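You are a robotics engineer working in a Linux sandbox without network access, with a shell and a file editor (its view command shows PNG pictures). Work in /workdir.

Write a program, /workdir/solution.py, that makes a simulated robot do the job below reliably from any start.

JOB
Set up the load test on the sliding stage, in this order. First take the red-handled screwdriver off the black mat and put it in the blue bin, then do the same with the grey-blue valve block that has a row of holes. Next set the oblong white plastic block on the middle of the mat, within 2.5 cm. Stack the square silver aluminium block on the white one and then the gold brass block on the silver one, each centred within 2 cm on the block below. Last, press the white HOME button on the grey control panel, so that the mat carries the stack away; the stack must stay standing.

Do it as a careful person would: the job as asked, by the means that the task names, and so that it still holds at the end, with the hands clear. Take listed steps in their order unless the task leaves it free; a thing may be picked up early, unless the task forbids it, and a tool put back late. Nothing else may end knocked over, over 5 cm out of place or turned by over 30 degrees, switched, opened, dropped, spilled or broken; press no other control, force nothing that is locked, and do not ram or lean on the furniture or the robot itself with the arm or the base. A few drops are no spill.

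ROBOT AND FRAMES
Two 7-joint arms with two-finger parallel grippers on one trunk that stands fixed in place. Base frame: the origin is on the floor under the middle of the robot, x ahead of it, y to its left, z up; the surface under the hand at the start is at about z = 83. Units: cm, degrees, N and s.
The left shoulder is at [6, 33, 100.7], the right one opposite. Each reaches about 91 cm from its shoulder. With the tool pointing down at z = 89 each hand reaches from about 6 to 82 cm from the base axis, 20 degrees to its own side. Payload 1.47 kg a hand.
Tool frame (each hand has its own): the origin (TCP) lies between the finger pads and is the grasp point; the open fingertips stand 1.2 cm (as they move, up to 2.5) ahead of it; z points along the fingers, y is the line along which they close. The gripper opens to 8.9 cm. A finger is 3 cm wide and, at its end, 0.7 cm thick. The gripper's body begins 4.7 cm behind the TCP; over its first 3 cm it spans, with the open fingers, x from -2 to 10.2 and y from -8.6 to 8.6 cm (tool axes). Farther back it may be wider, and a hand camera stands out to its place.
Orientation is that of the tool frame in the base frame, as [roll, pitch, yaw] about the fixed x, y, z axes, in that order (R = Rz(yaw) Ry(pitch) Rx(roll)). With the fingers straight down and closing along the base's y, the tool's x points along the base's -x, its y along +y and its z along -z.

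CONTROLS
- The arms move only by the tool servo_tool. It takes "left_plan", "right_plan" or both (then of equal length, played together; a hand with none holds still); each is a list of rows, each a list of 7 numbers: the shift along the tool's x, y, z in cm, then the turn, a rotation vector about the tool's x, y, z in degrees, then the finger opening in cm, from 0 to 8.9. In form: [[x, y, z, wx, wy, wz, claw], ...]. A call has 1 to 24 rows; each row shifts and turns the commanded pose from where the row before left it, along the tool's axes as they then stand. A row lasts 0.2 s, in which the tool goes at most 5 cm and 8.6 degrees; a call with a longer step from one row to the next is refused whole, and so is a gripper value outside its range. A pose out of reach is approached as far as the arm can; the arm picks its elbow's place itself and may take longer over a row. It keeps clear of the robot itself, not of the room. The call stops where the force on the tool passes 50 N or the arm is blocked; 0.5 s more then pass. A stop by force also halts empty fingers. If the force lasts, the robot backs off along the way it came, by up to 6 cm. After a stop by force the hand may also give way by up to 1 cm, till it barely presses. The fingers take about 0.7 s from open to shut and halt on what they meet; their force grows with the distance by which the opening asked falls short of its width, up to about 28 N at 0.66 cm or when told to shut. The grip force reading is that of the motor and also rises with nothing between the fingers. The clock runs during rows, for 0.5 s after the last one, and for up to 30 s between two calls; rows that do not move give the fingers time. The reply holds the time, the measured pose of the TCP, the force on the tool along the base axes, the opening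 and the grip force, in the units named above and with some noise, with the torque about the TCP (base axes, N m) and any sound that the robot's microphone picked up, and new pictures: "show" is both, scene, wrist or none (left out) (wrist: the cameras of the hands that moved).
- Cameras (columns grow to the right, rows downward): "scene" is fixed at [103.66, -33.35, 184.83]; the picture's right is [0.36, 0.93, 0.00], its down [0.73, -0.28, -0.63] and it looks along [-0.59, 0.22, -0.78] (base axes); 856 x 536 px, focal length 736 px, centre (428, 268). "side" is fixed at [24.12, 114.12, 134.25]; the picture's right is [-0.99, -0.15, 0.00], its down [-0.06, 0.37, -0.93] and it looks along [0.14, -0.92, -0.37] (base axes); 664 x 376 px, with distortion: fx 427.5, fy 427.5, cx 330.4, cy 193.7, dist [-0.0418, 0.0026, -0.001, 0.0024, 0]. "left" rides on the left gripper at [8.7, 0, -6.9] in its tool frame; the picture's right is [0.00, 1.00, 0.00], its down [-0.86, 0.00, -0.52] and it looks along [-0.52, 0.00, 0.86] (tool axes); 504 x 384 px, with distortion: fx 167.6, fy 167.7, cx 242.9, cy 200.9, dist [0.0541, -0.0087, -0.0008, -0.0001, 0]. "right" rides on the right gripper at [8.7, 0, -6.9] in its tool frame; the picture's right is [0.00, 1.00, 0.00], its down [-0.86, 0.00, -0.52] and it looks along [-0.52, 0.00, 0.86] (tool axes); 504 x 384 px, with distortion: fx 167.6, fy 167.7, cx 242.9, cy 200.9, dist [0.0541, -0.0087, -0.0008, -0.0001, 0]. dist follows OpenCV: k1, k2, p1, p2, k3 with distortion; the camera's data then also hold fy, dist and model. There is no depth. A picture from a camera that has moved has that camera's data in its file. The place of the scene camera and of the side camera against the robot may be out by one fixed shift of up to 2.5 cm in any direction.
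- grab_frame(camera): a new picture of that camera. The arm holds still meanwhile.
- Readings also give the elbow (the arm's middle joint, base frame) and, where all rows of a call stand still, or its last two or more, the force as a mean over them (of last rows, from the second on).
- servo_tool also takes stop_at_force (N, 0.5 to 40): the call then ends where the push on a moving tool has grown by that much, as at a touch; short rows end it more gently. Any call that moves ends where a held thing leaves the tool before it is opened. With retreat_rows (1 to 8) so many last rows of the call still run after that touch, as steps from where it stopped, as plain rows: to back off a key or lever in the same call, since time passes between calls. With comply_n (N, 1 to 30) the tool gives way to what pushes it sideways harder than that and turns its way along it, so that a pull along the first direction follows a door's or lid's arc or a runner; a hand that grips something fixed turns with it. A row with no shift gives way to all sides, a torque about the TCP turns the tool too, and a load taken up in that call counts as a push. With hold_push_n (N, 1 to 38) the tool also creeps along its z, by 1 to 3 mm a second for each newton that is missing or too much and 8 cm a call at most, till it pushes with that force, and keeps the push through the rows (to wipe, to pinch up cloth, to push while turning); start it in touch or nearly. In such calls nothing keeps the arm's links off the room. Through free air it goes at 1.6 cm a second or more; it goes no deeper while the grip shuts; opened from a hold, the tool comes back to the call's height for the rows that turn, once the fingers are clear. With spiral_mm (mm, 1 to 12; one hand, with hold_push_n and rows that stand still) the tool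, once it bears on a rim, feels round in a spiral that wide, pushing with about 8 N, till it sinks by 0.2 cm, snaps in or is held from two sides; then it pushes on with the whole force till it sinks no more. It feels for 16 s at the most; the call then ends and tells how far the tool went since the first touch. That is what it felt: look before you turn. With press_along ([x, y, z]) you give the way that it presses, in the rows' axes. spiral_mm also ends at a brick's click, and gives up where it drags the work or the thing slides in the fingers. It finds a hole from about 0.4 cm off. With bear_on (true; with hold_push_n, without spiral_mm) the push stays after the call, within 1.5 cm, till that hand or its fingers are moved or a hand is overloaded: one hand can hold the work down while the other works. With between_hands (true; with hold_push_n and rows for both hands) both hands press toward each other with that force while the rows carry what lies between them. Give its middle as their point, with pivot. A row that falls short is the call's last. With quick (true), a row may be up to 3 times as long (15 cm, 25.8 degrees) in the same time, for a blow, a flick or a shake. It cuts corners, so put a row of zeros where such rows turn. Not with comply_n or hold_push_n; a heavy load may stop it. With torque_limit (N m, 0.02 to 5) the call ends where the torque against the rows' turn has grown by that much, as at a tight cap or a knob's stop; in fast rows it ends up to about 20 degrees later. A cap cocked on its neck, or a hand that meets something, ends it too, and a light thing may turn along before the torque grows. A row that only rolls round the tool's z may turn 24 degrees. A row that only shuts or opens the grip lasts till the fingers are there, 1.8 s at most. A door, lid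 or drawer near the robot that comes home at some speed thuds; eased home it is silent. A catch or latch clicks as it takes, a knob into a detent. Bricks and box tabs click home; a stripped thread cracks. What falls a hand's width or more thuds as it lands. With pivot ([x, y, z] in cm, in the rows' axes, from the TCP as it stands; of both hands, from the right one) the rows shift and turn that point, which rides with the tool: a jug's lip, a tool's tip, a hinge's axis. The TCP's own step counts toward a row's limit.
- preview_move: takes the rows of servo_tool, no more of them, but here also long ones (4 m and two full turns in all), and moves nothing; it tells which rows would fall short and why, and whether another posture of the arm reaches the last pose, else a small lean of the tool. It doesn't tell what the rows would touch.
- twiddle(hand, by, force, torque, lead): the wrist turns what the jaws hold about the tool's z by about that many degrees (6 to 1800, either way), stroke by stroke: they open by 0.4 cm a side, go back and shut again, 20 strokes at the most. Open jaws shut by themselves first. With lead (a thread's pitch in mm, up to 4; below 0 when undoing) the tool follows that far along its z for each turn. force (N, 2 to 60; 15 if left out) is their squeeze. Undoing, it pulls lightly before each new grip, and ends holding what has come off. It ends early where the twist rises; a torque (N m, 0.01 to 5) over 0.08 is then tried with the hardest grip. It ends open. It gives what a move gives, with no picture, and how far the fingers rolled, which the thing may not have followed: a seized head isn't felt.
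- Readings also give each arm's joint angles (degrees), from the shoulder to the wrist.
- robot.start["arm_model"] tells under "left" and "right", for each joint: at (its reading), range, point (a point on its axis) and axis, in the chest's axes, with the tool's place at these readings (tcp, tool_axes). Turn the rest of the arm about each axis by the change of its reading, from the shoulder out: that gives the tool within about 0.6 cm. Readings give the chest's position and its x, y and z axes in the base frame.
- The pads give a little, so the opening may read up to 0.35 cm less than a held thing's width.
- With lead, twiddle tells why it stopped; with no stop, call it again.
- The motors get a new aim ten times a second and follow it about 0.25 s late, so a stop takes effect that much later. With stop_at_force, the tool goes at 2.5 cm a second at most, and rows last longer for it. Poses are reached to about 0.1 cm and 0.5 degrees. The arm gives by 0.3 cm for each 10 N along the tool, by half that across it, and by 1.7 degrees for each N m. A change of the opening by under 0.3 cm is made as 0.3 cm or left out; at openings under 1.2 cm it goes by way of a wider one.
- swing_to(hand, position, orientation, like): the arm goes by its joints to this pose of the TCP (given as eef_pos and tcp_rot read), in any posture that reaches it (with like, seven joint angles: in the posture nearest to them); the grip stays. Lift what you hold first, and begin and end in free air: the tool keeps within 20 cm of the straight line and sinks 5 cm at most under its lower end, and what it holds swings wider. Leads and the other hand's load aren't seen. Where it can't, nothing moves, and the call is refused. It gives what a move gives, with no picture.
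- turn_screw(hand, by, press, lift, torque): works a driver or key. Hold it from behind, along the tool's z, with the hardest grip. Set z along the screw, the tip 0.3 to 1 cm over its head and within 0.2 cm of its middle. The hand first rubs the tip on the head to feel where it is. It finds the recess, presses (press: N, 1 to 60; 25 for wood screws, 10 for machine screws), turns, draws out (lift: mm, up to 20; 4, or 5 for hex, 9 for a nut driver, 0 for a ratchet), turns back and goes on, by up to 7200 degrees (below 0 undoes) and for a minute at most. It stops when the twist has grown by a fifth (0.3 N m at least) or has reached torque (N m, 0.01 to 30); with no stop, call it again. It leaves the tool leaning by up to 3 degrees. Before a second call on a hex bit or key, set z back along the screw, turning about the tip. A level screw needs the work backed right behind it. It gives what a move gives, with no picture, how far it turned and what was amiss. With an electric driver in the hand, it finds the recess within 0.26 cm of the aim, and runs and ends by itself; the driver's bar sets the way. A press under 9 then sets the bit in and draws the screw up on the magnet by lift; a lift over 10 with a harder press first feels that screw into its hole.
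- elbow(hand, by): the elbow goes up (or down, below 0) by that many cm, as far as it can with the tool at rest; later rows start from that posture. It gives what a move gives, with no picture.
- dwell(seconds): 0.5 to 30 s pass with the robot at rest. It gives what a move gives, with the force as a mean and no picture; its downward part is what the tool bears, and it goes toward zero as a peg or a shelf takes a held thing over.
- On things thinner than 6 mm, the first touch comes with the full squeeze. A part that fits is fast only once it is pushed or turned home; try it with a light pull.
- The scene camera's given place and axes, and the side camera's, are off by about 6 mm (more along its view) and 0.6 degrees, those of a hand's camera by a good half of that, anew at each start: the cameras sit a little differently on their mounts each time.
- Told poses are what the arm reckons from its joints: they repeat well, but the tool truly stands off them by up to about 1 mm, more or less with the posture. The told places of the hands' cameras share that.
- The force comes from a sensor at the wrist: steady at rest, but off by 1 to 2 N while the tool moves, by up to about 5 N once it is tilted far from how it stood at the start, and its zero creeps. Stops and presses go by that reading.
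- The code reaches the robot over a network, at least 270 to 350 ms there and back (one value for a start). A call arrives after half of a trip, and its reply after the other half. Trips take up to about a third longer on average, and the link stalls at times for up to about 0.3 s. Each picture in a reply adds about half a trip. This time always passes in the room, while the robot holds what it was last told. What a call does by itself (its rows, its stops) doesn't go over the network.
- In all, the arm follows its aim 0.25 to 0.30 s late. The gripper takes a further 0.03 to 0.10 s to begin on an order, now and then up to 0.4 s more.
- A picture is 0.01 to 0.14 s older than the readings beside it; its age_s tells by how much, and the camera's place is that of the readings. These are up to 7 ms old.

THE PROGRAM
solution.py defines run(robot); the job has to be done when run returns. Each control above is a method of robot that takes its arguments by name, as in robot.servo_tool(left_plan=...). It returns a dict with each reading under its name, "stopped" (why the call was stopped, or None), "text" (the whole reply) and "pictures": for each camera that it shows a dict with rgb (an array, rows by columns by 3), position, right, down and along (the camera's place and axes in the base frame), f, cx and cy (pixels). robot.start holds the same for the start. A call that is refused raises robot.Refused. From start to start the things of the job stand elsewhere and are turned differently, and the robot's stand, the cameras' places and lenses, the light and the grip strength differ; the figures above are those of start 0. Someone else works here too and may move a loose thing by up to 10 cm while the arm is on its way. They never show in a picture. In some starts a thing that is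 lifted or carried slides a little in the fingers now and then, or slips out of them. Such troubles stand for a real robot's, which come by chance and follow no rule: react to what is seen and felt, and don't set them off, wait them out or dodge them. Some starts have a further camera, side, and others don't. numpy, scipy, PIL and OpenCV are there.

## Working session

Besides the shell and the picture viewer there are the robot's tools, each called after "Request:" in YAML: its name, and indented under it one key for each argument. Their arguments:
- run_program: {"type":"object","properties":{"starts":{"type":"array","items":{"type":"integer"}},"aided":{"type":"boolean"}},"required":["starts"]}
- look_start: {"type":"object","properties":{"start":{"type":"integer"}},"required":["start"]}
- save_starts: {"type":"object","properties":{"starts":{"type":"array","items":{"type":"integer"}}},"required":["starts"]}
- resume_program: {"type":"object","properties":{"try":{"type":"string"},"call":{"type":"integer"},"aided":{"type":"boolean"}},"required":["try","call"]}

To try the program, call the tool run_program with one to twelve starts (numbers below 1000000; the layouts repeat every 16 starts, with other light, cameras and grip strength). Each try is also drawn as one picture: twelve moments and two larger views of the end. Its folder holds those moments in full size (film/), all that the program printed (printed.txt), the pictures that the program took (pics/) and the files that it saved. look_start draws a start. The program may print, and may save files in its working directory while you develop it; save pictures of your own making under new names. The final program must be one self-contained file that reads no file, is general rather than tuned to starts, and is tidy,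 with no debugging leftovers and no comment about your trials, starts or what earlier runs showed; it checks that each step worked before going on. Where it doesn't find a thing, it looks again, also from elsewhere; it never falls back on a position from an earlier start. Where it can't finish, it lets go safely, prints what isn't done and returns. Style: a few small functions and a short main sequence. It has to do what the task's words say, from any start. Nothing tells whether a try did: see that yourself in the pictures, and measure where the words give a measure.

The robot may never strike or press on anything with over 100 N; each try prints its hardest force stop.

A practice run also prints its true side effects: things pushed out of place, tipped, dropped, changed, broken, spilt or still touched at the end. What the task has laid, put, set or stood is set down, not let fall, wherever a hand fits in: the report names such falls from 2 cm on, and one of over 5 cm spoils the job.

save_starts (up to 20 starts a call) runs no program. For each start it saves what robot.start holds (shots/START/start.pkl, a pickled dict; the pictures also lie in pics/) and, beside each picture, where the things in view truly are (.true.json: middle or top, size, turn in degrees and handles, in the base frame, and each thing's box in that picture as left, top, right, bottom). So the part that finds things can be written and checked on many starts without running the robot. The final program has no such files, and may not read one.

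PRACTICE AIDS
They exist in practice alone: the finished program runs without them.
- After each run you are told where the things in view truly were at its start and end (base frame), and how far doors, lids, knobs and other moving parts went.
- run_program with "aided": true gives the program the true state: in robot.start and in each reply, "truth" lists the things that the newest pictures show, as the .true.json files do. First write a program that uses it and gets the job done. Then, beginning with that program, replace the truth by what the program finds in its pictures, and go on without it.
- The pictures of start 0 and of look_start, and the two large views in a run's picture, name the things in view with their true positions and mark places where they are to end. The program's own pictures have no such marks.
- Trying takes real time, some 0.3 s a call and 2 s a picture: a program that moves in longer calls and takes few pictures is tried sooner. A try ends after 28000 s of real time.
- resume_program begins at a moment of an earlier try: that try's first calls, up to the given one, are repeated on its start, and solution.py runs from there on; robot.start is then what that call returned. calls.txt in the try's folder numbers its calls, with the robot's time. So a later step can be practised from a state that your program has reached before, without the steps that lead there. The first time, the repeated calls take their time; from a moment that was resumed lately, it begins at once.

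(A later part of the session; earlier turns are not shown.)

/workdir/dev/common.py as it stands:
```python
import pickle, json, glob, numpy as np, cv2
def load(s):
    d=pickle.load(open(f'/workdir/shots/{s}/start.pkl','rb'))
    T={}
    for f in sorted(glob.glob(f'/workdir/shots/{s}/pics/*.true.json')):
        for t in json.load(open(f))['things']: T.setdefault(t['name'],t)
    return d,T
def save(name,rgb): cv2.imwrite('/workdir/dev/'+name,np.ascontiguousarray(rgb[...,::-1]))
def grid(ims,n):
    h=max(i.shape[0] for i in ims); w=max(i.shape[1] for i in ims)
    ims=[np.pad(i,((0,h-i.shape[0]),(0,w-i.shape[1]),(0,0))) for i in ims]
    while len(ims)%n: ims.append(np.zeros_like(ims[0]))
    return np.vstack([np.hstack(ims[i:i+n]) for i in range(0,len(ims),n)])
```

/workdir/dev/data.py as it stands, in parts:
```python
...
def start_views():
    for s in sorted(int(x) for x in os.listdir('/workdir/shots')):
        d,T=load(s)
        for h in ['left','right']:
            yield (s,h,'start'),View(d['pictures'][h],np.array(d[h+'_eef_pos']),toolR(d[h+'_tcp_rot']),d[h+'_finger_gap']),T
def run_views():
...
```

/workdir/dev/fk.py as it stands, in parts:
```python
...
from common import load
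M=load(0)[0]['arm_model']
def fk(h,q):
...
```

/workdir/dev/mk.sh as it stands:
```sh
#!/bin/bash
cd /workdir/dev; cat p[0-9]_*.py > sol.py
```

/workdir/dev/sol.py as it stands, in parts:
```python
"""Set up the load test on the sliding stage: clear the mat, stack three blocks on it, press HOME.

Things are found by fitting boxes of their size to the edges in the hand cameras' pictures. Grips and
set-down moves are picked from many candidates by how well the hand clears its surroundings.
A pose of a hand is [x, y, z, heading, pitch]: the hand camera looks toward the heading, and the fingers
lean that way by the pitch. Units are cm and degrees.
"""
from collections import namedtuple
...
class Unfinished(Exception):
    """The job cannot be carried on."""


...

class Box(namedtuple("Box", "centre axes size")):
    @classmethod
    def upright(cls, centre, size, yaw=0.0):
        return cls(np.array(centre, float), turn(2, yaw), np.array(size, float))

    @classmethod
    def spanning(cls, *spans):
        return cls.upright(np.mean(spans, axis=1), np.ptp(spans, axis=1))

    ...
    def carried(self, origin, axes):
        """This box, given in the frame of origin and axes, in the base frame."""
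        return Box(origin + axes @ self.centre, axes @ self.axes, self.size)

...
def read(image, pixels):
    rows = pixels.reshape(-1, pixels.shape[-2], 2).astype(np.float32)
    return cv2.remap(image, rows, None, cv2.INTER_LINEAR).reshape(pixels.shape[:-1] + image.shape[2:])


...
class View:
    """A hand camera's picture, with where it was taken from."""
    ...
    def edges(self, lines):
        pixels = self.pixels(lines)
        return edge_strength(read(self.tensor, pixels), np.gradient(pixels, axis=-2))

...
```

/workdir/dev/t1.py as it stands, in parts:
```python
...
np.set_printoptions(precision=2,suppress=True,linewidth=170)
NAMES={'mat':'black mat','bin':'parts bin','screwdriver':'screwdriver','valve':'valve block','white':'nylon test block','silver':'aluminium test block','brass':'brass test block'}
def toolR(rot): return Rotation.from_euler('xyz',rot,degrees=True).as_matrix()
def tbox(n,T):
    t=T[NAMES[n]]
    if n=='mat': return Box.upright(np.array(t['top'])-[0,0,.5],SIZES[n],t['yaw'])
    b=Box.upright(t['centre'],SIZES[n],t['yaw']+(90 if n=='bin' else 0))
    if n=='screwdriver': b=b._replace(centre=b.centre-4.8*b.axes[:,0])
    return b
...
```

View /workdir/dev/z.png

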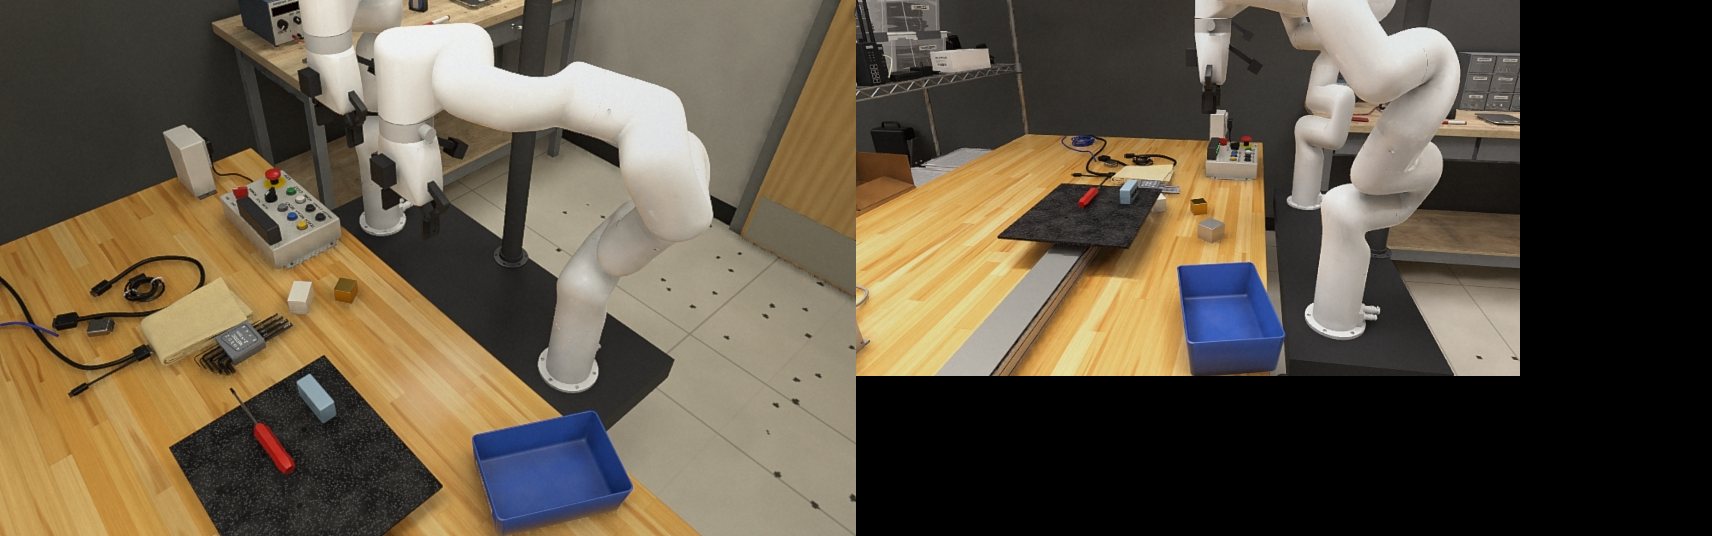

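```bash
cd /workdir/dev; cat > p1_geometry.py <<'E'
"""Set up the load test on the sliding stage: clear the mat, stack three blocks on it, press HOME.

Things are found by fitting boxes of their size to the edges in the hand cameras' pictures. Viewpoints,
grips and set-down moves are searched for by how well the hand clears its surroundings.
A pose of a hand is [x, y, z, heading, pitch]: the hand camera looks toward the heading, and the fingers
lean that way by the pitch. Units are cm, degrees and N.
"""
from collections import namedtuple
from itertools import permutations, product

import cv2
import numpy as np
from scipy.spatial.transform import Rotation

BENCH, BIN_FLOOR, BUTTON_TOP, MAT_TOP = 83.0, 83.3, 90.4, 91.5
WORK_AREA = ((15, 90), (-45, 70))
OPEN = 8.9
CELL = 0.25
UP = np.array([0, 0, 1.0, 0, 0])
RANDOM = np.random.default_rng(0)

# Where each thing has to go, in the order of the job.
GOALS = {"screwdriver": "bin", "valve": "bin", "white": "mat", "silver": "white", "brass": "silver"}
# The screwdriver's box is its handle, with x toward the tip.
SIZES = {"mat": (30, 34, 1), "bin": (22, 15, 7.5), "screwdriver": (10.4, 2.4, 2.2), "valve": (7.6, 2.8, 4),
         "white": (6, 4, 4), "silver": (5, 5, 4), "brass": (4, 4, 3.5)}
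COLOURS = {
    "mat": lambda L, a, b: (L < 50) & (np.hypot(a, b) < 10),
    "bin": lambda L, a, b: (b < -10) & (a > 0),
    "screwdriver": lambda L, a, b: (a > 16) & (a > 0.9 * b),
    "valve": lambda L, a, b: (b < 0) & (a < 1) & (L > 35),
    "white": lambda L, a, b: (L > 45) & (np.hypot(a, b) < 24),
    "silver": lambda L, a, b: (L > 12) & (np.hypot(a, b) < 16),
    "brass": lambda L, a, b: (b > 12) & (a < 0.4 * b),
    "wood": lambda L, a, b: (L > 35) & (a > 0) & (b > 24),
}
# The panel's caps by their place from HOME, with their colours.
BUTTONS = {
    (0, 0): lambda L, a, b: (L > 65) & (np.hypot(a, b) < 20),
    (0, -4.5): lambda L, a, b: (a < -15) & (b > 0),
    (5, 4.5): lambda L, a, b: b < -14,
    (5, 9): lambda L, a, b: (b > 35) & (a < 0.25 * b),
    (0, 9): lambda L, a, b: (L < 45) & (np.hypot(a, b) < 12),
}


class Setback(Exception):
    """A step went wrong; it can be tried again after a new look round."""


class Unfinished(Exception):
    """The job cannot be carried on."""


# ---------------------------------------------------------------- geometry

def turn(axis, degrees):
    vectors = np.multiply.outer(degrees, np.eye(3)[axis])
    return Rotation.from_rotvec(vectors.reshape(-1, 3), degrees=True).as_matrix().reshape(*vectors.shape, 3)


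def wrapped(degrees, period=360):
    return (degrees + period / 2) % period - period / 2


def tool_axes(poses):
    return turn(2, poses[..., 3]) @ turn(1, 180 - poses[..., 4])


def swept(poses, points):
    """Points of the tool frame in the base frame, at each of the poses."""
    return poses[..., None, :3] + points @ tool_axes(poses).swapaxes(-1, -2)


def ahead(heading):
    """The change of a pose by 1 cm toward the heading."""
    return np.stack([np.cos(np.radians(heading)), np.sin(np.radians(heading)), *[0 * heading] * 3], -1)


def spaced(poses, stride=4.5):
    """The way through the poses in steps of at most stride cm and 7.5 degrees."""
    way = [poses[0]]
    for a, b in zip(poses, poses[1:]):
        steps = max(np.linalg.norm((b - a)[:3]) / stride, np.linalg.norm((b - a)[3:]) / 7.5)
        way.extend(np.linspace(a, b, int(steps) + 2)[1:])
    return np.array(way)


class Box(namedtuple("Box", "centre axes size")):
    @classmethod
    def upright(cls, centre, size, yaw=0.0):
        return cls(np.array(centre, float), turn(2, yaw), np.array(size, float))

    @classmethod
    def spanning(cls, *spans):
        return cls.upright(np.mean(spans, axis=1), abs(np.ptp(spans, axis=1)))

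    @property
    def yaw(self):
        return np.degrees(np.arctan2(self.axes[1, 0], self.axes[0, 0]))

    @property
    def foot(self):
        return self.centre[2] - self.size[2] / 2

    @property
    def top(self):
        return self.centre[2] + self.size[2] / 2

    def carried(self, origin, axes):
        """This box, given in the frame of origin and axes, in the base frame."""
        return Box(origin + axes @ self.centre, axes @ self.axes, self.size)

    def seen_from(self, origin, axes):
        return self.carried(-origin @ axes, axes.T)

    def turned(self, yaw):
        return Box.upright(self.centre, self.size, self.yaw + yaw)

    def part(self, *spans):
        return Box.spanning(*spans).carried(self.centre, self.axes)

    def at(self, fractions):
        return self.centre + (fractions * self.size) @ self.axes.T

    def outline(self, spacing=1.5):
        """Points along the edges."""
        grid = np.array(list(product(*(np.linspace(-0.5, 0.5, int(s / spacing) + 2) for s in self.size))))
        return self.at(grid[(abs(grid) == 0.5).sum(1) > 1])

    def beyond(self, points):
        return abs((points - self.centre) @ self.axes) - self.size / 2

    def distance(self, points):
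        """Signed: below 0 inside the box."""
        x, y, z = np.moveaxis(self.beyond(points), -1, 0)
        return np.sqrt(x.clip(0) ** 2 + y.clip(0) ** 2 + z.clip(0) ** 2) + np.maximum(np.maximum(x, y), z).clip(None, 0)

    def hides(self, eye, points, margin=0.15):
        start, ray = (eye - self.centre) @ self.axes, (points - eye) @ self.axes + 1e-9
        a, b = ((side * (self.size / 2 + margin) - start) / ray for side in (-1, 1))
        return np.minimum(a, b).max(-1).clip(0) < np.maximum(a, b).min(-1).clip(None, 0.97)


def apart(a, b):
    return np.linalg.norm((a.centre - b.centre)[:2])


def solids(name, box):
    """The boxes that a thing fills: the mat with its rail, the bin's walls, the panel with its tall parts."""
    if name == "mat":
        return [box, box.part((-3.7, 4.3), (-15, 75), (-8, -0.5))]
    if name == "bin":
        walls = [((10.3, 11), (-7.5, 7.5)), ((-11, 11), (6.7, 7.5))]
        return [box.part(*side * np.array(wall), (-3.75, 3.75)) for wall in walls for side in (-1, 1)]
    if name == "panel":
        return [box.part((-3.7, 14.4), (-15, 12.5), (-7.4, 0)), box.part((-3.7, 14.4), (-17, 14.5), (-7.4, -6.6)),
                box.part((10.5, 14.4), (-15, 10.5), (0, 3)), box.part((-2, 11), (-15, -7.5), (0, 3))]
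    if name == "screwdriver":
        return [box, box.part((5.2, 14.8), (-0.3, 0.3), (-0.3, 0.3))]
    return [box]


def obstacles(things, *without):
    return [part for name, box in things.items() if name not in without for part in solids(name, box)]


# The bench and the robot's own mast and arm bases.
FIXED = [Box.spanning((15, 200), (-200, 200), (0, BENCH)), Box.spanning((-5, 5), (-5, 5), (0, 200)),
         Box.spanning((-2, 14), (25, 41), (0, 108)), Box.spanning((-2, 14), (-41, -25), (0, 108))]
# A finger with its links, from the inner edge of its tip; the rest of the hand, in the tool frame.
FINGER = [Box.spanning((-1.5, 1.5), (0, out), span)
          for out, span in ((0.8, (-1.8, 0)), (1.3, (-4.2, -1.8)), (2.8, (-5.8, -4.2)), (4.5, (-8.5, -5.8)))]
BODY = [Box.spanning((-2, 2.2), (-5.3, 5.3), (-7.7, -4.7)), Box.spanning((-3.4, 4.1), (-5.6, 5.6), (-15, -7.7)),
        Box.spanning((-5.8, -3.4), (-2, 2), (-12, -7.7)), Box.spanning((-4.5, 4.5), (-4.5, 4.5), (-29, -15)),
        Box.spanning((7.4, 11), (-2.2, 2.2), (-10.5, -6.2))]
FINGER_POINTS = np.unique(np.vstack([part.outline(2) for part in FINGER]).round(2), axis=0)
BODY_POINTS = np.vstack([part.outline(0.3 * abs(part.centre[2])) for part in BODY])


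def fingertip(gap):
    """The inner edge of the +y finger's tip in the tool frame; it swings on 5.5 cm links."""
    return np.stack([0 * gap, gap / 2, np.sqrt(5.5 ** 2 - (gap / 2 - 0.9) ** 2) - 3.0], -1)


def hand_parts(gap):
    """The fingers and the palm, in the tool frame."""
    return [BODY[0], *(part._replace(centre=(part.centre + fingertip(gap)) * (1, side, 1))
                       for part in FINGER for side in (-1, 1))]


def hand_points(gap):
    finger = FINGER_POINTS + fingertip(gap)[..., None, :]
    return np.concatenate([finger, finger * (1, -1, 1), BODY_POINTS + 0 * finger[..., :1, :]], -2)


E
cat > p3_arm.py <<'E'
# ---------------------------------------------------------------- arms

class Arm:
    """One arm with its hand and camera. While it holds a thing, held is that thing's box in the tool frame."""

    def __init__(self, robot, side):
        self.robot, self.side, self.reply = robot, side, robot.start
        self.sign = 1 if side == "left" else -1
        self.shoulder = np.add(robot.start["chest position"], robot.start["arm_model"][side]["point"][0])
        self.opening, self.holding, self.held = OPEN, None, None
        self.camera_shift, self.missed = np.zeros(3), []

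    def reading(self, name):
        return np.array(self.reply[f"{self.side}_{name}"], float)

    def frame(self):
        return self.reading("eef_pos"), Rotation.from_euler("xyz", self.reading("tcp_rot"), degrees=True).as_matrix()

    def pose(self):
        tcp, tool = self.frame()
        return self.wound(np.r_[tcp, np.degrees(np.arctan2([-tool[0, 1], -tool[2, 0]], [tool[1, 1], -tool[2, 2]]))])

    def load(self):
        return solids(self.holding, self.held) if self.holding else []

    def points(self):
        return np.vstack([hand_points(self.reading("finger_gap")), *(part.outline() for part in self.load())])

    def bearing(self, poses):
        return np.degrees(np.arctan2(poses[..., 1] - self.shoulder[1], poses[..., 0] - self.shoulder[0]))

    def twist(self, poses):
        """About how far the wrist is turned from the middle of its range."""
        return wrapped(poses[..., 3] - self.bearing(poses) - 170 * self.sign)

    def wound(self, poses):
        """The poses with their headings counted as the wrist turns."""
        heading = self.twist(poses) + self.bearing(poses) + 170 * self.sign
        return np.concatenate([poses[..., :3], heading[..., None], poses[..., 4:]], -1)

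    def strain(self, poses):
        """Near 0 for easy poses; 1 at the limits of reach and wrist, and where the arm has failed before."""
        along = tool_axes(poses)[..., 2]
        wrist = poses[..., :3] - 24.7 * along - self.shoulder
        span = np.hypot((wrist * along).sum(-1), np.linalg.norm(np.cross(wrist, along), axis=-1) - 7.6)
        limits = np.exp([(span - 65) / 1.2, (19 - span) / 2.5, (abs(self.twist(poses)) - 160) / 6]).sum(0)
        return limits + sum(np.exp(-((wrapped(poses - pose) / (6, 6, 6, 40, 20)) ** 2).sum(-1)) for pose in self.missed)

    def play(self, rows, **options):
        self.reply = self.robot.servo_tool(**{f"{self.side}_plan": [[*map(float, row), self.opening] for row in rows]},
                                           **options)
        if self.holding and self.reading("finger_gap") < 1.5:
            name, self.holding = self.holding, None
            raise Setback(f"the {name} slipped out of the fingers")
        return self.reply["stopped"]

    def steer(self, poses, stride=4.5, **options):
        """Go through the poses; gives the reason if the move was stopped."""
        way = spaced([self.pose(), *self.wound(np.array(poses))], stride)
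        places, axes = way[:, :3], tool_axes(way)
        places[0], axes[0] = self.frame()
        turns = Rotation.from_matrix(axes[:-1].swapaxes(1, 2) @ axes[1:]).as_rotvec(degrees=True)
        rows = np.c_[np.einsum("nji,nj->ni", axes[:-1], np.diff(places, axis=0)), turns]
        for first in range(0, len(rows), 24):
            if stopped := self.play(rows[first:first + 24], **options):
                return stopped

    def move(self, poses, **options):
        stopped = self.steer(poses, **options)
        if stopped or (abs(wrapped(self.pose() - poses[-1])) > (1.5, 1.5, 1.5, 5, 5)).any():
            self.missed.append(poses[-1])
            raise Setback(stopped or "a pose was out of reach")

    def set_fingers(self, opening):
        self.opening = float(opening)
        self.play(np.zeros((3, 6)))

    def look(self):
        self.play(np.zeros((1, 6)), show="wrist")
        return View(self.reply["pictures"][self.side], *self.frame(), self.reading("finger_gap"), self.camera_shift,
                    self.load())

    def unfold(self):
        """Take the elbow-up posture that all other moves start from."""
        rotation = Rotation.from_matrix(tool_axes(np.array([0, 0, 0, 50 * self.sign, 0]))).as_euler("xyz", degrees=True)
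        self.reply = self.robot.swing_to(hand=self.side, position=[38, 33 * self.sign, 118],
                                         orientation=rotation.tolist(), like=[15, -25, -10, 110, -5, 95, -120])


E
cat > p4_plan.py <<'E'
# ---------------------------------------------------------------- planning

def search(cost, *bounds, count=600):
    """The least cost within the bounds and the values that give it, by ever narrower random trials."""
    low, high = np.array(bounds, float).T
    trials = RANDOM.uniform(low, high, (count, len(low)))
    for spread in np.geomspace(0.2, 0.01, 9):
        costs = cost(*trials.T)
        best = trials[np.argsort(costs)[:8]]
        near = np.repeat(best, count // 40, 0)
        trials = np.r_[best, (near + RANDOM.normal(0, spread, near.shape) * (high - low)).clip(low, high)]
    return costs.min(), best[:1].T


def risk(points, boxes, room=0.35):
    """For each trial's points: 1 for each box that they touch, fading as they clear it by more than room."""
    points = points.reshape(len(points), -1, 3)
    low, high = points.min((0, 1)) - 6 * room, points.max((0, 1)) + 6 * room
    total = np.zeros(len(points))
    for box in boxes:
        reach = abs(box.axes) @ box.size / 2
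        if (box.centre + reach > low).all() and (box.centre - reach < high).all():
            total += np.exp(-box.distance(points).min(1) / room)
    return total


def route(arm, things, goal):
    """Up, round the shoulder and down to the goal, no higher than it takes to be well clear."""
    ends = arm.wound(np.array([arm.pose(), goal]))
    radius, bearing = np.linalg.norm((ends - np.r_[arm.shoulder, 0, 0])[:, :2], axis=1), arm.bearing(ends)
    count = len(spaced(ends, 4.2))
    way = np.linspace(*ends, count)
    way[:, :2] = arm.shoulder[:2] + np.linspace(*radius, count)[:, None] * ahead(np.linspace(*bearing, count))[:, :2]
    for height in np.arange(BENCH, 112):
        way[:, 2] = way[:, 2].clip(height)
        if risk(swept(spaced(way, 1.5), arm.points())[None], FIXED[:1] + obstacles(things), 1) < 0.12:
            break
    return [*way, goal]


def plan_view(arm, things, spots, wanted, *without):
    """The safe pose from which the hand camera best sees the wanted spots."""
    occluders, points, here = obstacles(things, *without), arm.points(), arm.pose()
    unknown = [Box.spanning((15, 200), (-200, 200), (0, BENCH + 8)), things["mat"].part((-15, 15), (-17, 17), (0, 4.5))]
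    camera, right, down, along = np.array([[8.7, 0, -6.9], [0, 1, 0], [-0.86, 0, -0.52], [-0.52, 0, 0.86]])
    in_the_way = arm.load() + hand_parts(arm.reading("finger_gap"))[3:5]

    def cost(*values):
        poses = np.stack(values, -1)
        eyes = swept(poses, camera[None])
        local = (spots - poses[:, None, :3]) @ tool_axes(poses)
        rays, distance = local - camera, np.linalg.norm(spots - eyes, axis=-1)
        aside = np.hypot(0.8 * rays @ right, rays @ down) / np.maximum(rays @ along, 0.01)
        hidden = np.any([box.hides(eyes, spots) for box in occluders] + [box.hides(camera, local, 1) for box in in_the_way], 0)
        steep = ((eyes - spots)[..., 2] / distance / 0.7).clip(0.01, 1) ** 0.5
        quality = ~hidden * steep * (1.5 - aside).clip(0, 1) * (20 / distance).clip(0, 1)
        return (-np.log(quality @ wanted / wanted.sum() + 0.01) + 3 * arm.strain(poses) + (poses[:, 4] / 80) ** 2 +
                3 * risk(swept(poses, points), FIXED + unknown + obstacles(things), 0.8) +
                np.linalg.norm((arm.wound(poses) - here) / (200, 200, 200, 900, 900), axis=1))

    middle = wanted @ spots / wanted.sum()
    return search(cost, (max(middle[0] - 35, 24), middle[0] + 15), (middle[1] - 35, middle[1] + 35),
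                  (94, 118), (0, 360), (-35, 35), count=1000)[1][:, 0]


def plan_grip(arm, things, name, goal):
    """Cost, poses from hover to grip, and finger opening for taking a thing that is to go to the point goal."""
    box, others = things[name], FIXED + obstacles(things, name)
    outline = np.vstack([part.outline() for part in solids(name, box)])
    pad = np.array(list(product(np.linspace(-1.2, 1.2, 4), [0], np.linspace(-3.4, -0.3, 6))))
    hold = 0.5 if GOALS[name] == "bin" else 0.75
    balance = box.centre + (1.5 * box.axes[:, 0] if name == "screwdriver" else 0)

    def moves(face, skew, pitch, shift, height, slack, slant, length):
        heading, width = box.yaw + 90 * face + skew, box.size[1 - face % 2] + 0 * skew
        grip = np.c_[balance + np.outer(height, UP[:3]), heading, pitch] + shift[:, None] * ahead(heading)
        back = length[:, None] * (np.sin(np.radians(slant))[:, None] * ahead(heading) + np.outer(np.cos(np.radians(slant)), UP))
        opening = np.minimum(OPEN, width + box.size[face % 2] * abs(np.sin(np.radians(skew))) + 2 * slack)
        return grip, back, opening, width

    def cost(face, skew, pitch, shift, height, slack, slant, length):
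        grip, back, opening, width = moves(face, skew, pitch, shift, height, slack, slant, length)
        lifts = np.stack([0 * back, 0.25 * back, 0.6 * back, back, back + 4 * UP], 1)
        hand = swept(grip[:, None] + lifts, hand_points(opening)[:, None])
        pads = swept(grip, pad + fingertip(width)[:, None] * (0, 0, 1))
        covered = (0.5 - box.distance(pads)).clip(0, 1) + 1e-6
        lever = np.linalg.norm(((covered[..., None] * pads).sum(1) / covered.sum(1)[:, None] - balance)[:, :2], axis=1)
        arrivals = np.stack(np.broadcast_arrays(*goal, np.arange(0, 360, 20)[:, None], pitch), -1)
        return (risk(np.concatenate([hand[:, 0], swept(grip, hand_points(width))], 1), others) + risk(hand[:, 1:], others) +
                0.5 * risk(hand, [box]) + risk(outline + lifts[:, 2:, None, :3], [o for o in others if o.top > box.top]) +
                arm.strain(grip) + 0.3 * arm.strain(grip + back) + arm.strain(arrivals).min(0) +
                2 * (covered.mean(1) - hold) ** 2 + 0.03 * lever ** 2 + (skew / 35) ** 2 + (pitch / 130) ** 2 +
                (slant / 400) ** 2 + 0.004 * length)

    faces = (0, 2) if GOALS[name] == "bin" else range(4)
    found = [(*search(lambda *values: cost(face, *values), (-25, 25), (-65, 35), (-3.5, 3.5), (-1, 3.5), (0.5, 1.5),
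                      (-90, 90), (6, 14), count=400), face) for face in faces]
    least, values, face = min(found, key=lambda trial: trial[0])
    grip, back, opening, _ = (value[0] for value in moves(face, *values))
    return least, [grip + back, grip], opening


def plan_set_down(arm, things, level, area, wish, roomy=True):
    """Cost and poses from hover to rest for standing the held thing at this level, with its middle in the area.

    wish gives a further cost for its places and yaws. Where it isn't roomy, the thing may go in tilted,
    slide ahead and be let go just short of the floor.
    """
    held, gap = arm.held, arm.reading("finger_gap")
    outline = np.vstack([part.outline(0.9) for part in arm.load()])
    around = FIXED + obstacles(things)
    pitch = np.degrees(np.arctan2(-held.axes[0, 2], -held.axes[2, 2]))

    def moves(x, y, heading, tilt, slide, drop):
        rest = np.stack(np.broadcast_arrays(x, y, level + held.size[2] / 2 + drop, heading, pitch), -1)
        rest[:, :3] -= tool_axes(rest) @ held.centre
        low = rest + np.outer(tilt, (0, 0, 0, 0, 1)) - slide[:, None] * ahead(heading)
        low[:, 2] += level + drop + 1.2 - swept(low, outline)[..., 2].min(1)
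        rise = 3 if roomy else 8
        return np.stack([low + rise * UP, low + 0.67 * rise * UP, low + 0.33 * rise * UP, low, (low + rest) / 2, rest], 1)

    def cost(x, y, heading, tilt, slide, drop):
        way = moves(x, y, heading, tilt, slide, drop)
        along = tool_axes(way[:, -1]) @ held.axes[:, 0]
        return (risk(swept(way, hand_points(gap + 1.2)), around) + arm.strain(way).max(1) +
                risk(swept(way, outline), [box for box in around if box.top > level + 0.5]) +
                wish(np.c_[x, y], np.degrees(np.arctan2(along[:, 1], along[:, 0]))) +
                (tilt / 70) ** 2 + 0.02 * abs(slide) + 0.25 * drop)

    freedom = [(0, 0)] * 3 if roomy else [(-35, 35), (-7, 7), (0, 1.2)]
    least, values = min((search(cost, *area, (heading, heading + 90), *freedom, count=120 if roomy else 600)
                         for heading in range(0, 360, 90)), key=lambda trial: trial[0])
    return least, moves(*values)[0]


E
./mk.sh; cat > t2.py <<'E'
from t1 import *
import types
def tthings(s):
    T=dict(load(s)[1])
    for k in (16,32,48,64,80):
        try:
            for n,v in load(s+k)[1].items(): T.setdefault(n,v)
        except FileNotFoundError: pass
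    th={}
    for n in NAMES:
        if NAMES[n] in T: th[n]=tbox(n,T)
    th['mat']=Box.upright(th['mat'].centre,SIZES['mat'],0)
    th['panel']=Box.upright(th['mat'].centre*[1,1,0]+[-37.5,-63.2,BUTTON_TOP],(2,2,0),0)
    return th
def fakearm(s,side='left'):
    return Arm(types.SimpleNamespace(start=load(s)[0]),side)
if __name__=='__main__':
  print(len(hand_points(np.array(5.))))
  for s in map(int,sys.argv[1:]):
    th=tthings(s); arm=fakearm(s)
    for n in GOALS:
        t0=time.time()
        goal={'screwdriver':np.r_[th['bin'].centre[:2],95],'valve':np.r_[th['bin'].centre[:2],95]}.get(n,np.r_[th['mat'].centre[:2],{'white':98.5,'silver':102.5,'brass':106}.get(n,0)])
        c,way,op=plan_grip(arm,th,n,goal)
        g=way[1]; print(s,n,f'{c:.2f}','grip',g[:3]-th[n].centre,g[3:],'skew',wrapped(g[3]-th[n].yaw,90).round(),'back',(way[0]-g)[:3],f'open {op:.1f}',round(time.time()-t0,1))
        box=th.pop(n)
        if GOALS[n]=='bin':
            arm.holding=n; arm.held=box.turned(wrapped(g[3]-box.yaw,90)).seen_from(g[:3],tool_axes(g)); arm.reply=dict(arm.reply,left_finger_gap=box.size[1])
            b=th['bin']; t0=time.time()
            c,way=plan_set_down(arm,th,BIN_FLOOR,[(v-10,v+10) for v in b.centre[:2]],lambda p,y:5*np.exp(b.distance(np.c_[p,0*y+87])),False)
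            th[n]=arm.held.carried(way[-1,:3],tool_axes(way[-1])); arm.holding=None
            print('     put',f'{c:.2f}',(th[n].centre-b.centre)@b.axes,wrapped(th[n].yaw-b.yaw).round(),'low',way[3]-way[-1],'drop',round(th[n].foot-BIN_FLOOR,2),round(time.time()-t0,1))
E
python t2.py 3 8 2
```

```text
254
3 screwdriver 0.18 grip [ 0.01 -1.79  2.38] [91.29  0.07] skew 1.0 back [-0.03  1.17  7.93] open 5.5 0.9
     put 0.77 [ 4.    1.8  -1.35] -153.0 low [ 0.2  -0.    1.46  0.    4.5 ] drop 0.95 4.1
3 valve 0.05 grip [0.01 0.26 2.67] [88.53 -6.88] skew -1.0 back [-0.01 -0.37  6.21] open 5.7 1.0
     put 0.78 [-5.29  0.75 -0.22] -146.0 low [0.09 0.01 1.69 0.   7.46] drop 1.18 3.6
3 white 0.06 grip [0.14 0.15 1.8 ] [46.54  0.32] skew 1.0 back [-0.57 -0.6   6.18] open 7.1 2.1
3 silver 2.03 grip [-2.    0.02  1.  ] [179.46 -64.81] skew -5.0 back [-9.44  0.09  0.  ] open 7.7 2.2
3 brass 0.12 grip [ 0.07 -0.11  1.77] [124.97  -0.78] skew -0.0 back [ 0.76 -1.08  5.99] open 7.0 2.0
8 screwdriver 0.17 grip [-0.   -1.65  2.29] [-90.57   0.53] skew -1.0 back [-0.01 -1.09  5.98] open 5.5 0.9
     put 1.51 [-2.81 -0.65 -1.31] -83.0 low [0.01 0.03 1.24 0.   0.38] drop 0.99 4.1
8 valve 0.04 grip [-0.    0.06  2.61] [90.29 -0.17] skew 0.0 back [-0.01  2.72  5.71] open 5.5 0.8
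     put 1.45 [-6.38 -1.15 -0.2 ] -83.0 low [-0.12 -0.64  2.23  0.   19.62] drop 1.2 3.4
8 white 0.06 grip [-0.01 -0.02  1.75] [51.53 -0.52] skew 2.0 back [-0.24 -0.31  6.41] open 7.2 2.5
8 silver 0.10 grip [-0.44 -0.27  1.74] [31.51  6.6 ] skew 1.0 back [-2.8  -1.72  5.02] open 7.6 2.4
8 brass 0.14 grip [0.11 0.19 1.77] [60.13 -1.93] skew 1.0 back [0.27 0.47 8.71] open 6.6 1.9
2 screwdriver 0.29 grip [-0.01 -1.28  2.47] [93.37 -7.91] skew 3.0 back [-0.29  4.85  3.52] open 5.7 0.8
     put 0.78 [ 3.9  -1.45 -1.16] 152.0 low [0.29 0.01 1.7  0.   5.59] drop 1.14 3.3
2 valve 0.03 grip [-0.    0.02  2.62] [-89.39   1.19] skew 1.0 back [-0.    0.13  6.  ] open 5.8 0.6
     put 0.62 [-5.19 -0.87 -0.88] -29.0 low [0.02 0.   1.72 0.   8.78] drop 0.52 3.0
2 white 0.08 grip [-0.01 -0.    1.51] [371.51  -3.13] skew 1.0 back [0.13 0.03 7.67] open 8.9 1.6
2 silver 0.36 grip [-1.45 -0.41  1.62] [-164.29  -30.97] skew -6.0 back [-7.01 -1.97  7.8 ] open 8.1 2.1
2 brass 0.44 grip [-0.3  -0.59  1.71] [243.09 -55.44] skew 2.0 back [-3.52 -6.93  5.31] open 6.2 1.6
```

```bash
cd /workdir/dev; python - <<'E'
import re
p=open('p1_geometry.py').read()
p=p.replace("walls = [((10.3, 11), (-7.5, 7.5)), ((-11, 11), (6.7, 7.5))]","walls = [((10.4, 12), (-8, 8)), ((-11.5, 11.5), (6.8, 8.4))]")
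open('p1_geometry.py','w').write(p)
p=open('p4_plan.py').read()
p=p.replace("""        along = tool_axes(way[:, -1]) @ held.axes[:, 0]
""","")
p=p.replace("""                wish(np.c_[x, y], np.degrees(np.arctan2(along[:, 1], along[:, 0]))) +
                (tilt / 70) ** 2 + 0.02 * abs(slide) + 0.25 * drop)""","""                wish(swept(way[:, -1], outline)) + (tilt / 70) ** 2 + 0.02 * abs(slide) + 0.25 * drop)""")
p=p.replace("wish gives a further cost for its places and yaws.","wish gives a further cost from the points of its outline at rest.")
open('p4_plan.py','w').write(p)
p=open('t2.py').read()
p=p.replace("lambda p,y:5*np.exp(b.distance(np.c_[p,0*y+87]))","lambda p:5*b.distance(p).max(1).clip(0)")
p=p.replace("for n in GOALS:","for n in list(GOALS)[:int(os.environ.get('N',5))]:")
open('t2.py','w').write(p)
E
./mk.sh; N=2 python t2.py 8 9 5 7 12 0
```

```text
254
8 screwdriver 0.18 grip [ 0.   -1.85  2.37] [90.39  0.14] skew 0.0 back [-0.01  1.61  7.88] open 5.4 0.9
     put 0.83 [-4.3   1.91 -1.26] -29.0 low [ -0.39   0.41   3.45   0.   -20.52] drop 1.04 3.8
8 valve 0.04 grip [-0.   -0.05  2.65] [89.51  0.16] skew -0.0 back [-0.01 -1.24  5.89] open 5.8 0.8
     put 0.97 [-5.49 -2.68 -0.21] -30.0 low [-0.19  0.21  1.37  0.   -2.59] drop 1.19 3.4
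9 screwdriver 0.26 grip [-0.   -1.5   2.28] [-86.93  -0.08] skew 3.0 back [-0.28  5.25  2.9 ] open 5.9 0.8
     put 1.09 [ 4.4  -2.32 -1.15] 151.0 low [-0.31 -0.42  3.26  0.   19.68] drop 1.15 3.7
9 valve 0.04 grip [ 0.   -0.1   2.64] [90.82  2.52] skew 1.0 back [-0.03  2.    5.66] open 5.7 0.7
     put 0.65 [-5.01 -1.42 -0.2 ] 135.0 low [0.01 0.01 1.44 0.   3.96] drop 1.2 3.2
5 screwdriver 0.17 grip [-0.   -1.66  2.28] [89.7  0.2] skew -0.0 back [0.02 3.18 5.25] open 5.4 0.8
     put 1.21 [ 4.53  0.71 -1.27] 168.0 low [  0.13   0.67   4.05   0.   -28.35] drop 1.03 3.7
5 valve 0.04 grip [-0.   -0.17  2.6 ] [89.71  3.85] skew -0.0 back [-0.01 -1.13  5.9 ] open 5.4 0.7
     put 1.60 [ 1.43 -3.32 -0.37] -1.0 low [  0.     1.73   2.34   0.   -21.57] drop 1.03 3.4
7 screwdriver 0.17 grip [ 0.   -1.29  2.31] [-91.04   0.07] skew -1.0 back [-0.05 -2.5   5.46] open 5.0 0.8
     put 0.77 [-3.91 -2.09 -1.51] 29.0 low [0.23 0.16 1.32 0.   1.11] drop 0.79 3.7
7 valve 0.04 grip [-0.   -0.04  2.68] [89.61  0.96] skew -0.0 back [-0.01 -0.91  7.08] open 5.7 0.7
     put 0.74 [-5.27  2.58 -0.22] 27.0 low [-0.05 -0.03  1.21  0.   -0.1 ] drop 1.18 3.5
12 screwdriver 0.33 grip [-0.03 -1.08  2.51] [ 94.36 -16.61] skew 4.0 back [-0.21  2.77  5.32] open 6.1 0.9
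     put 0.77 [-4.19 -1.5  -1.1 ] 28.0 low [-0.33  0.1   2.23  0.   -9.99] drop 1.2 3.7
12 valve 0.04 grip [0.   0.07 2.64] [89.05 -1.93] skew -1.0 back [0.03 1.72 6.74] open 5.9 0.7
     put 1.20 [ 4.77 -1.32 -0.96] 21.0 low [-3.07  1.41  2.38  0.   24.36] drop 0.44 3.4
0 screwdriver 0.22 grip [-0.   -1.54  2.33] [89.81 -0.88] skew -0.0 back [-0.01 -3.91  5.39] open 5.0 0.8
     put 0.64 [ 4.07  1.52 -1.1 ] -153.0 low [ 0.3  -0.34  2.9   0.   11.09] drop 1.2 3.6
0 valve 0.05 grip [-0.   -0.16  2.67] [89.92  7.83] skew -0.0 back [0.   3.32 5.  ] open 5.7 0.7
     put 0.56 [-5.29  1.11 -1.14] -148.0 low [-0.06  0.06  1.26  0.    0.9 ] drop 0.26 3.4
```

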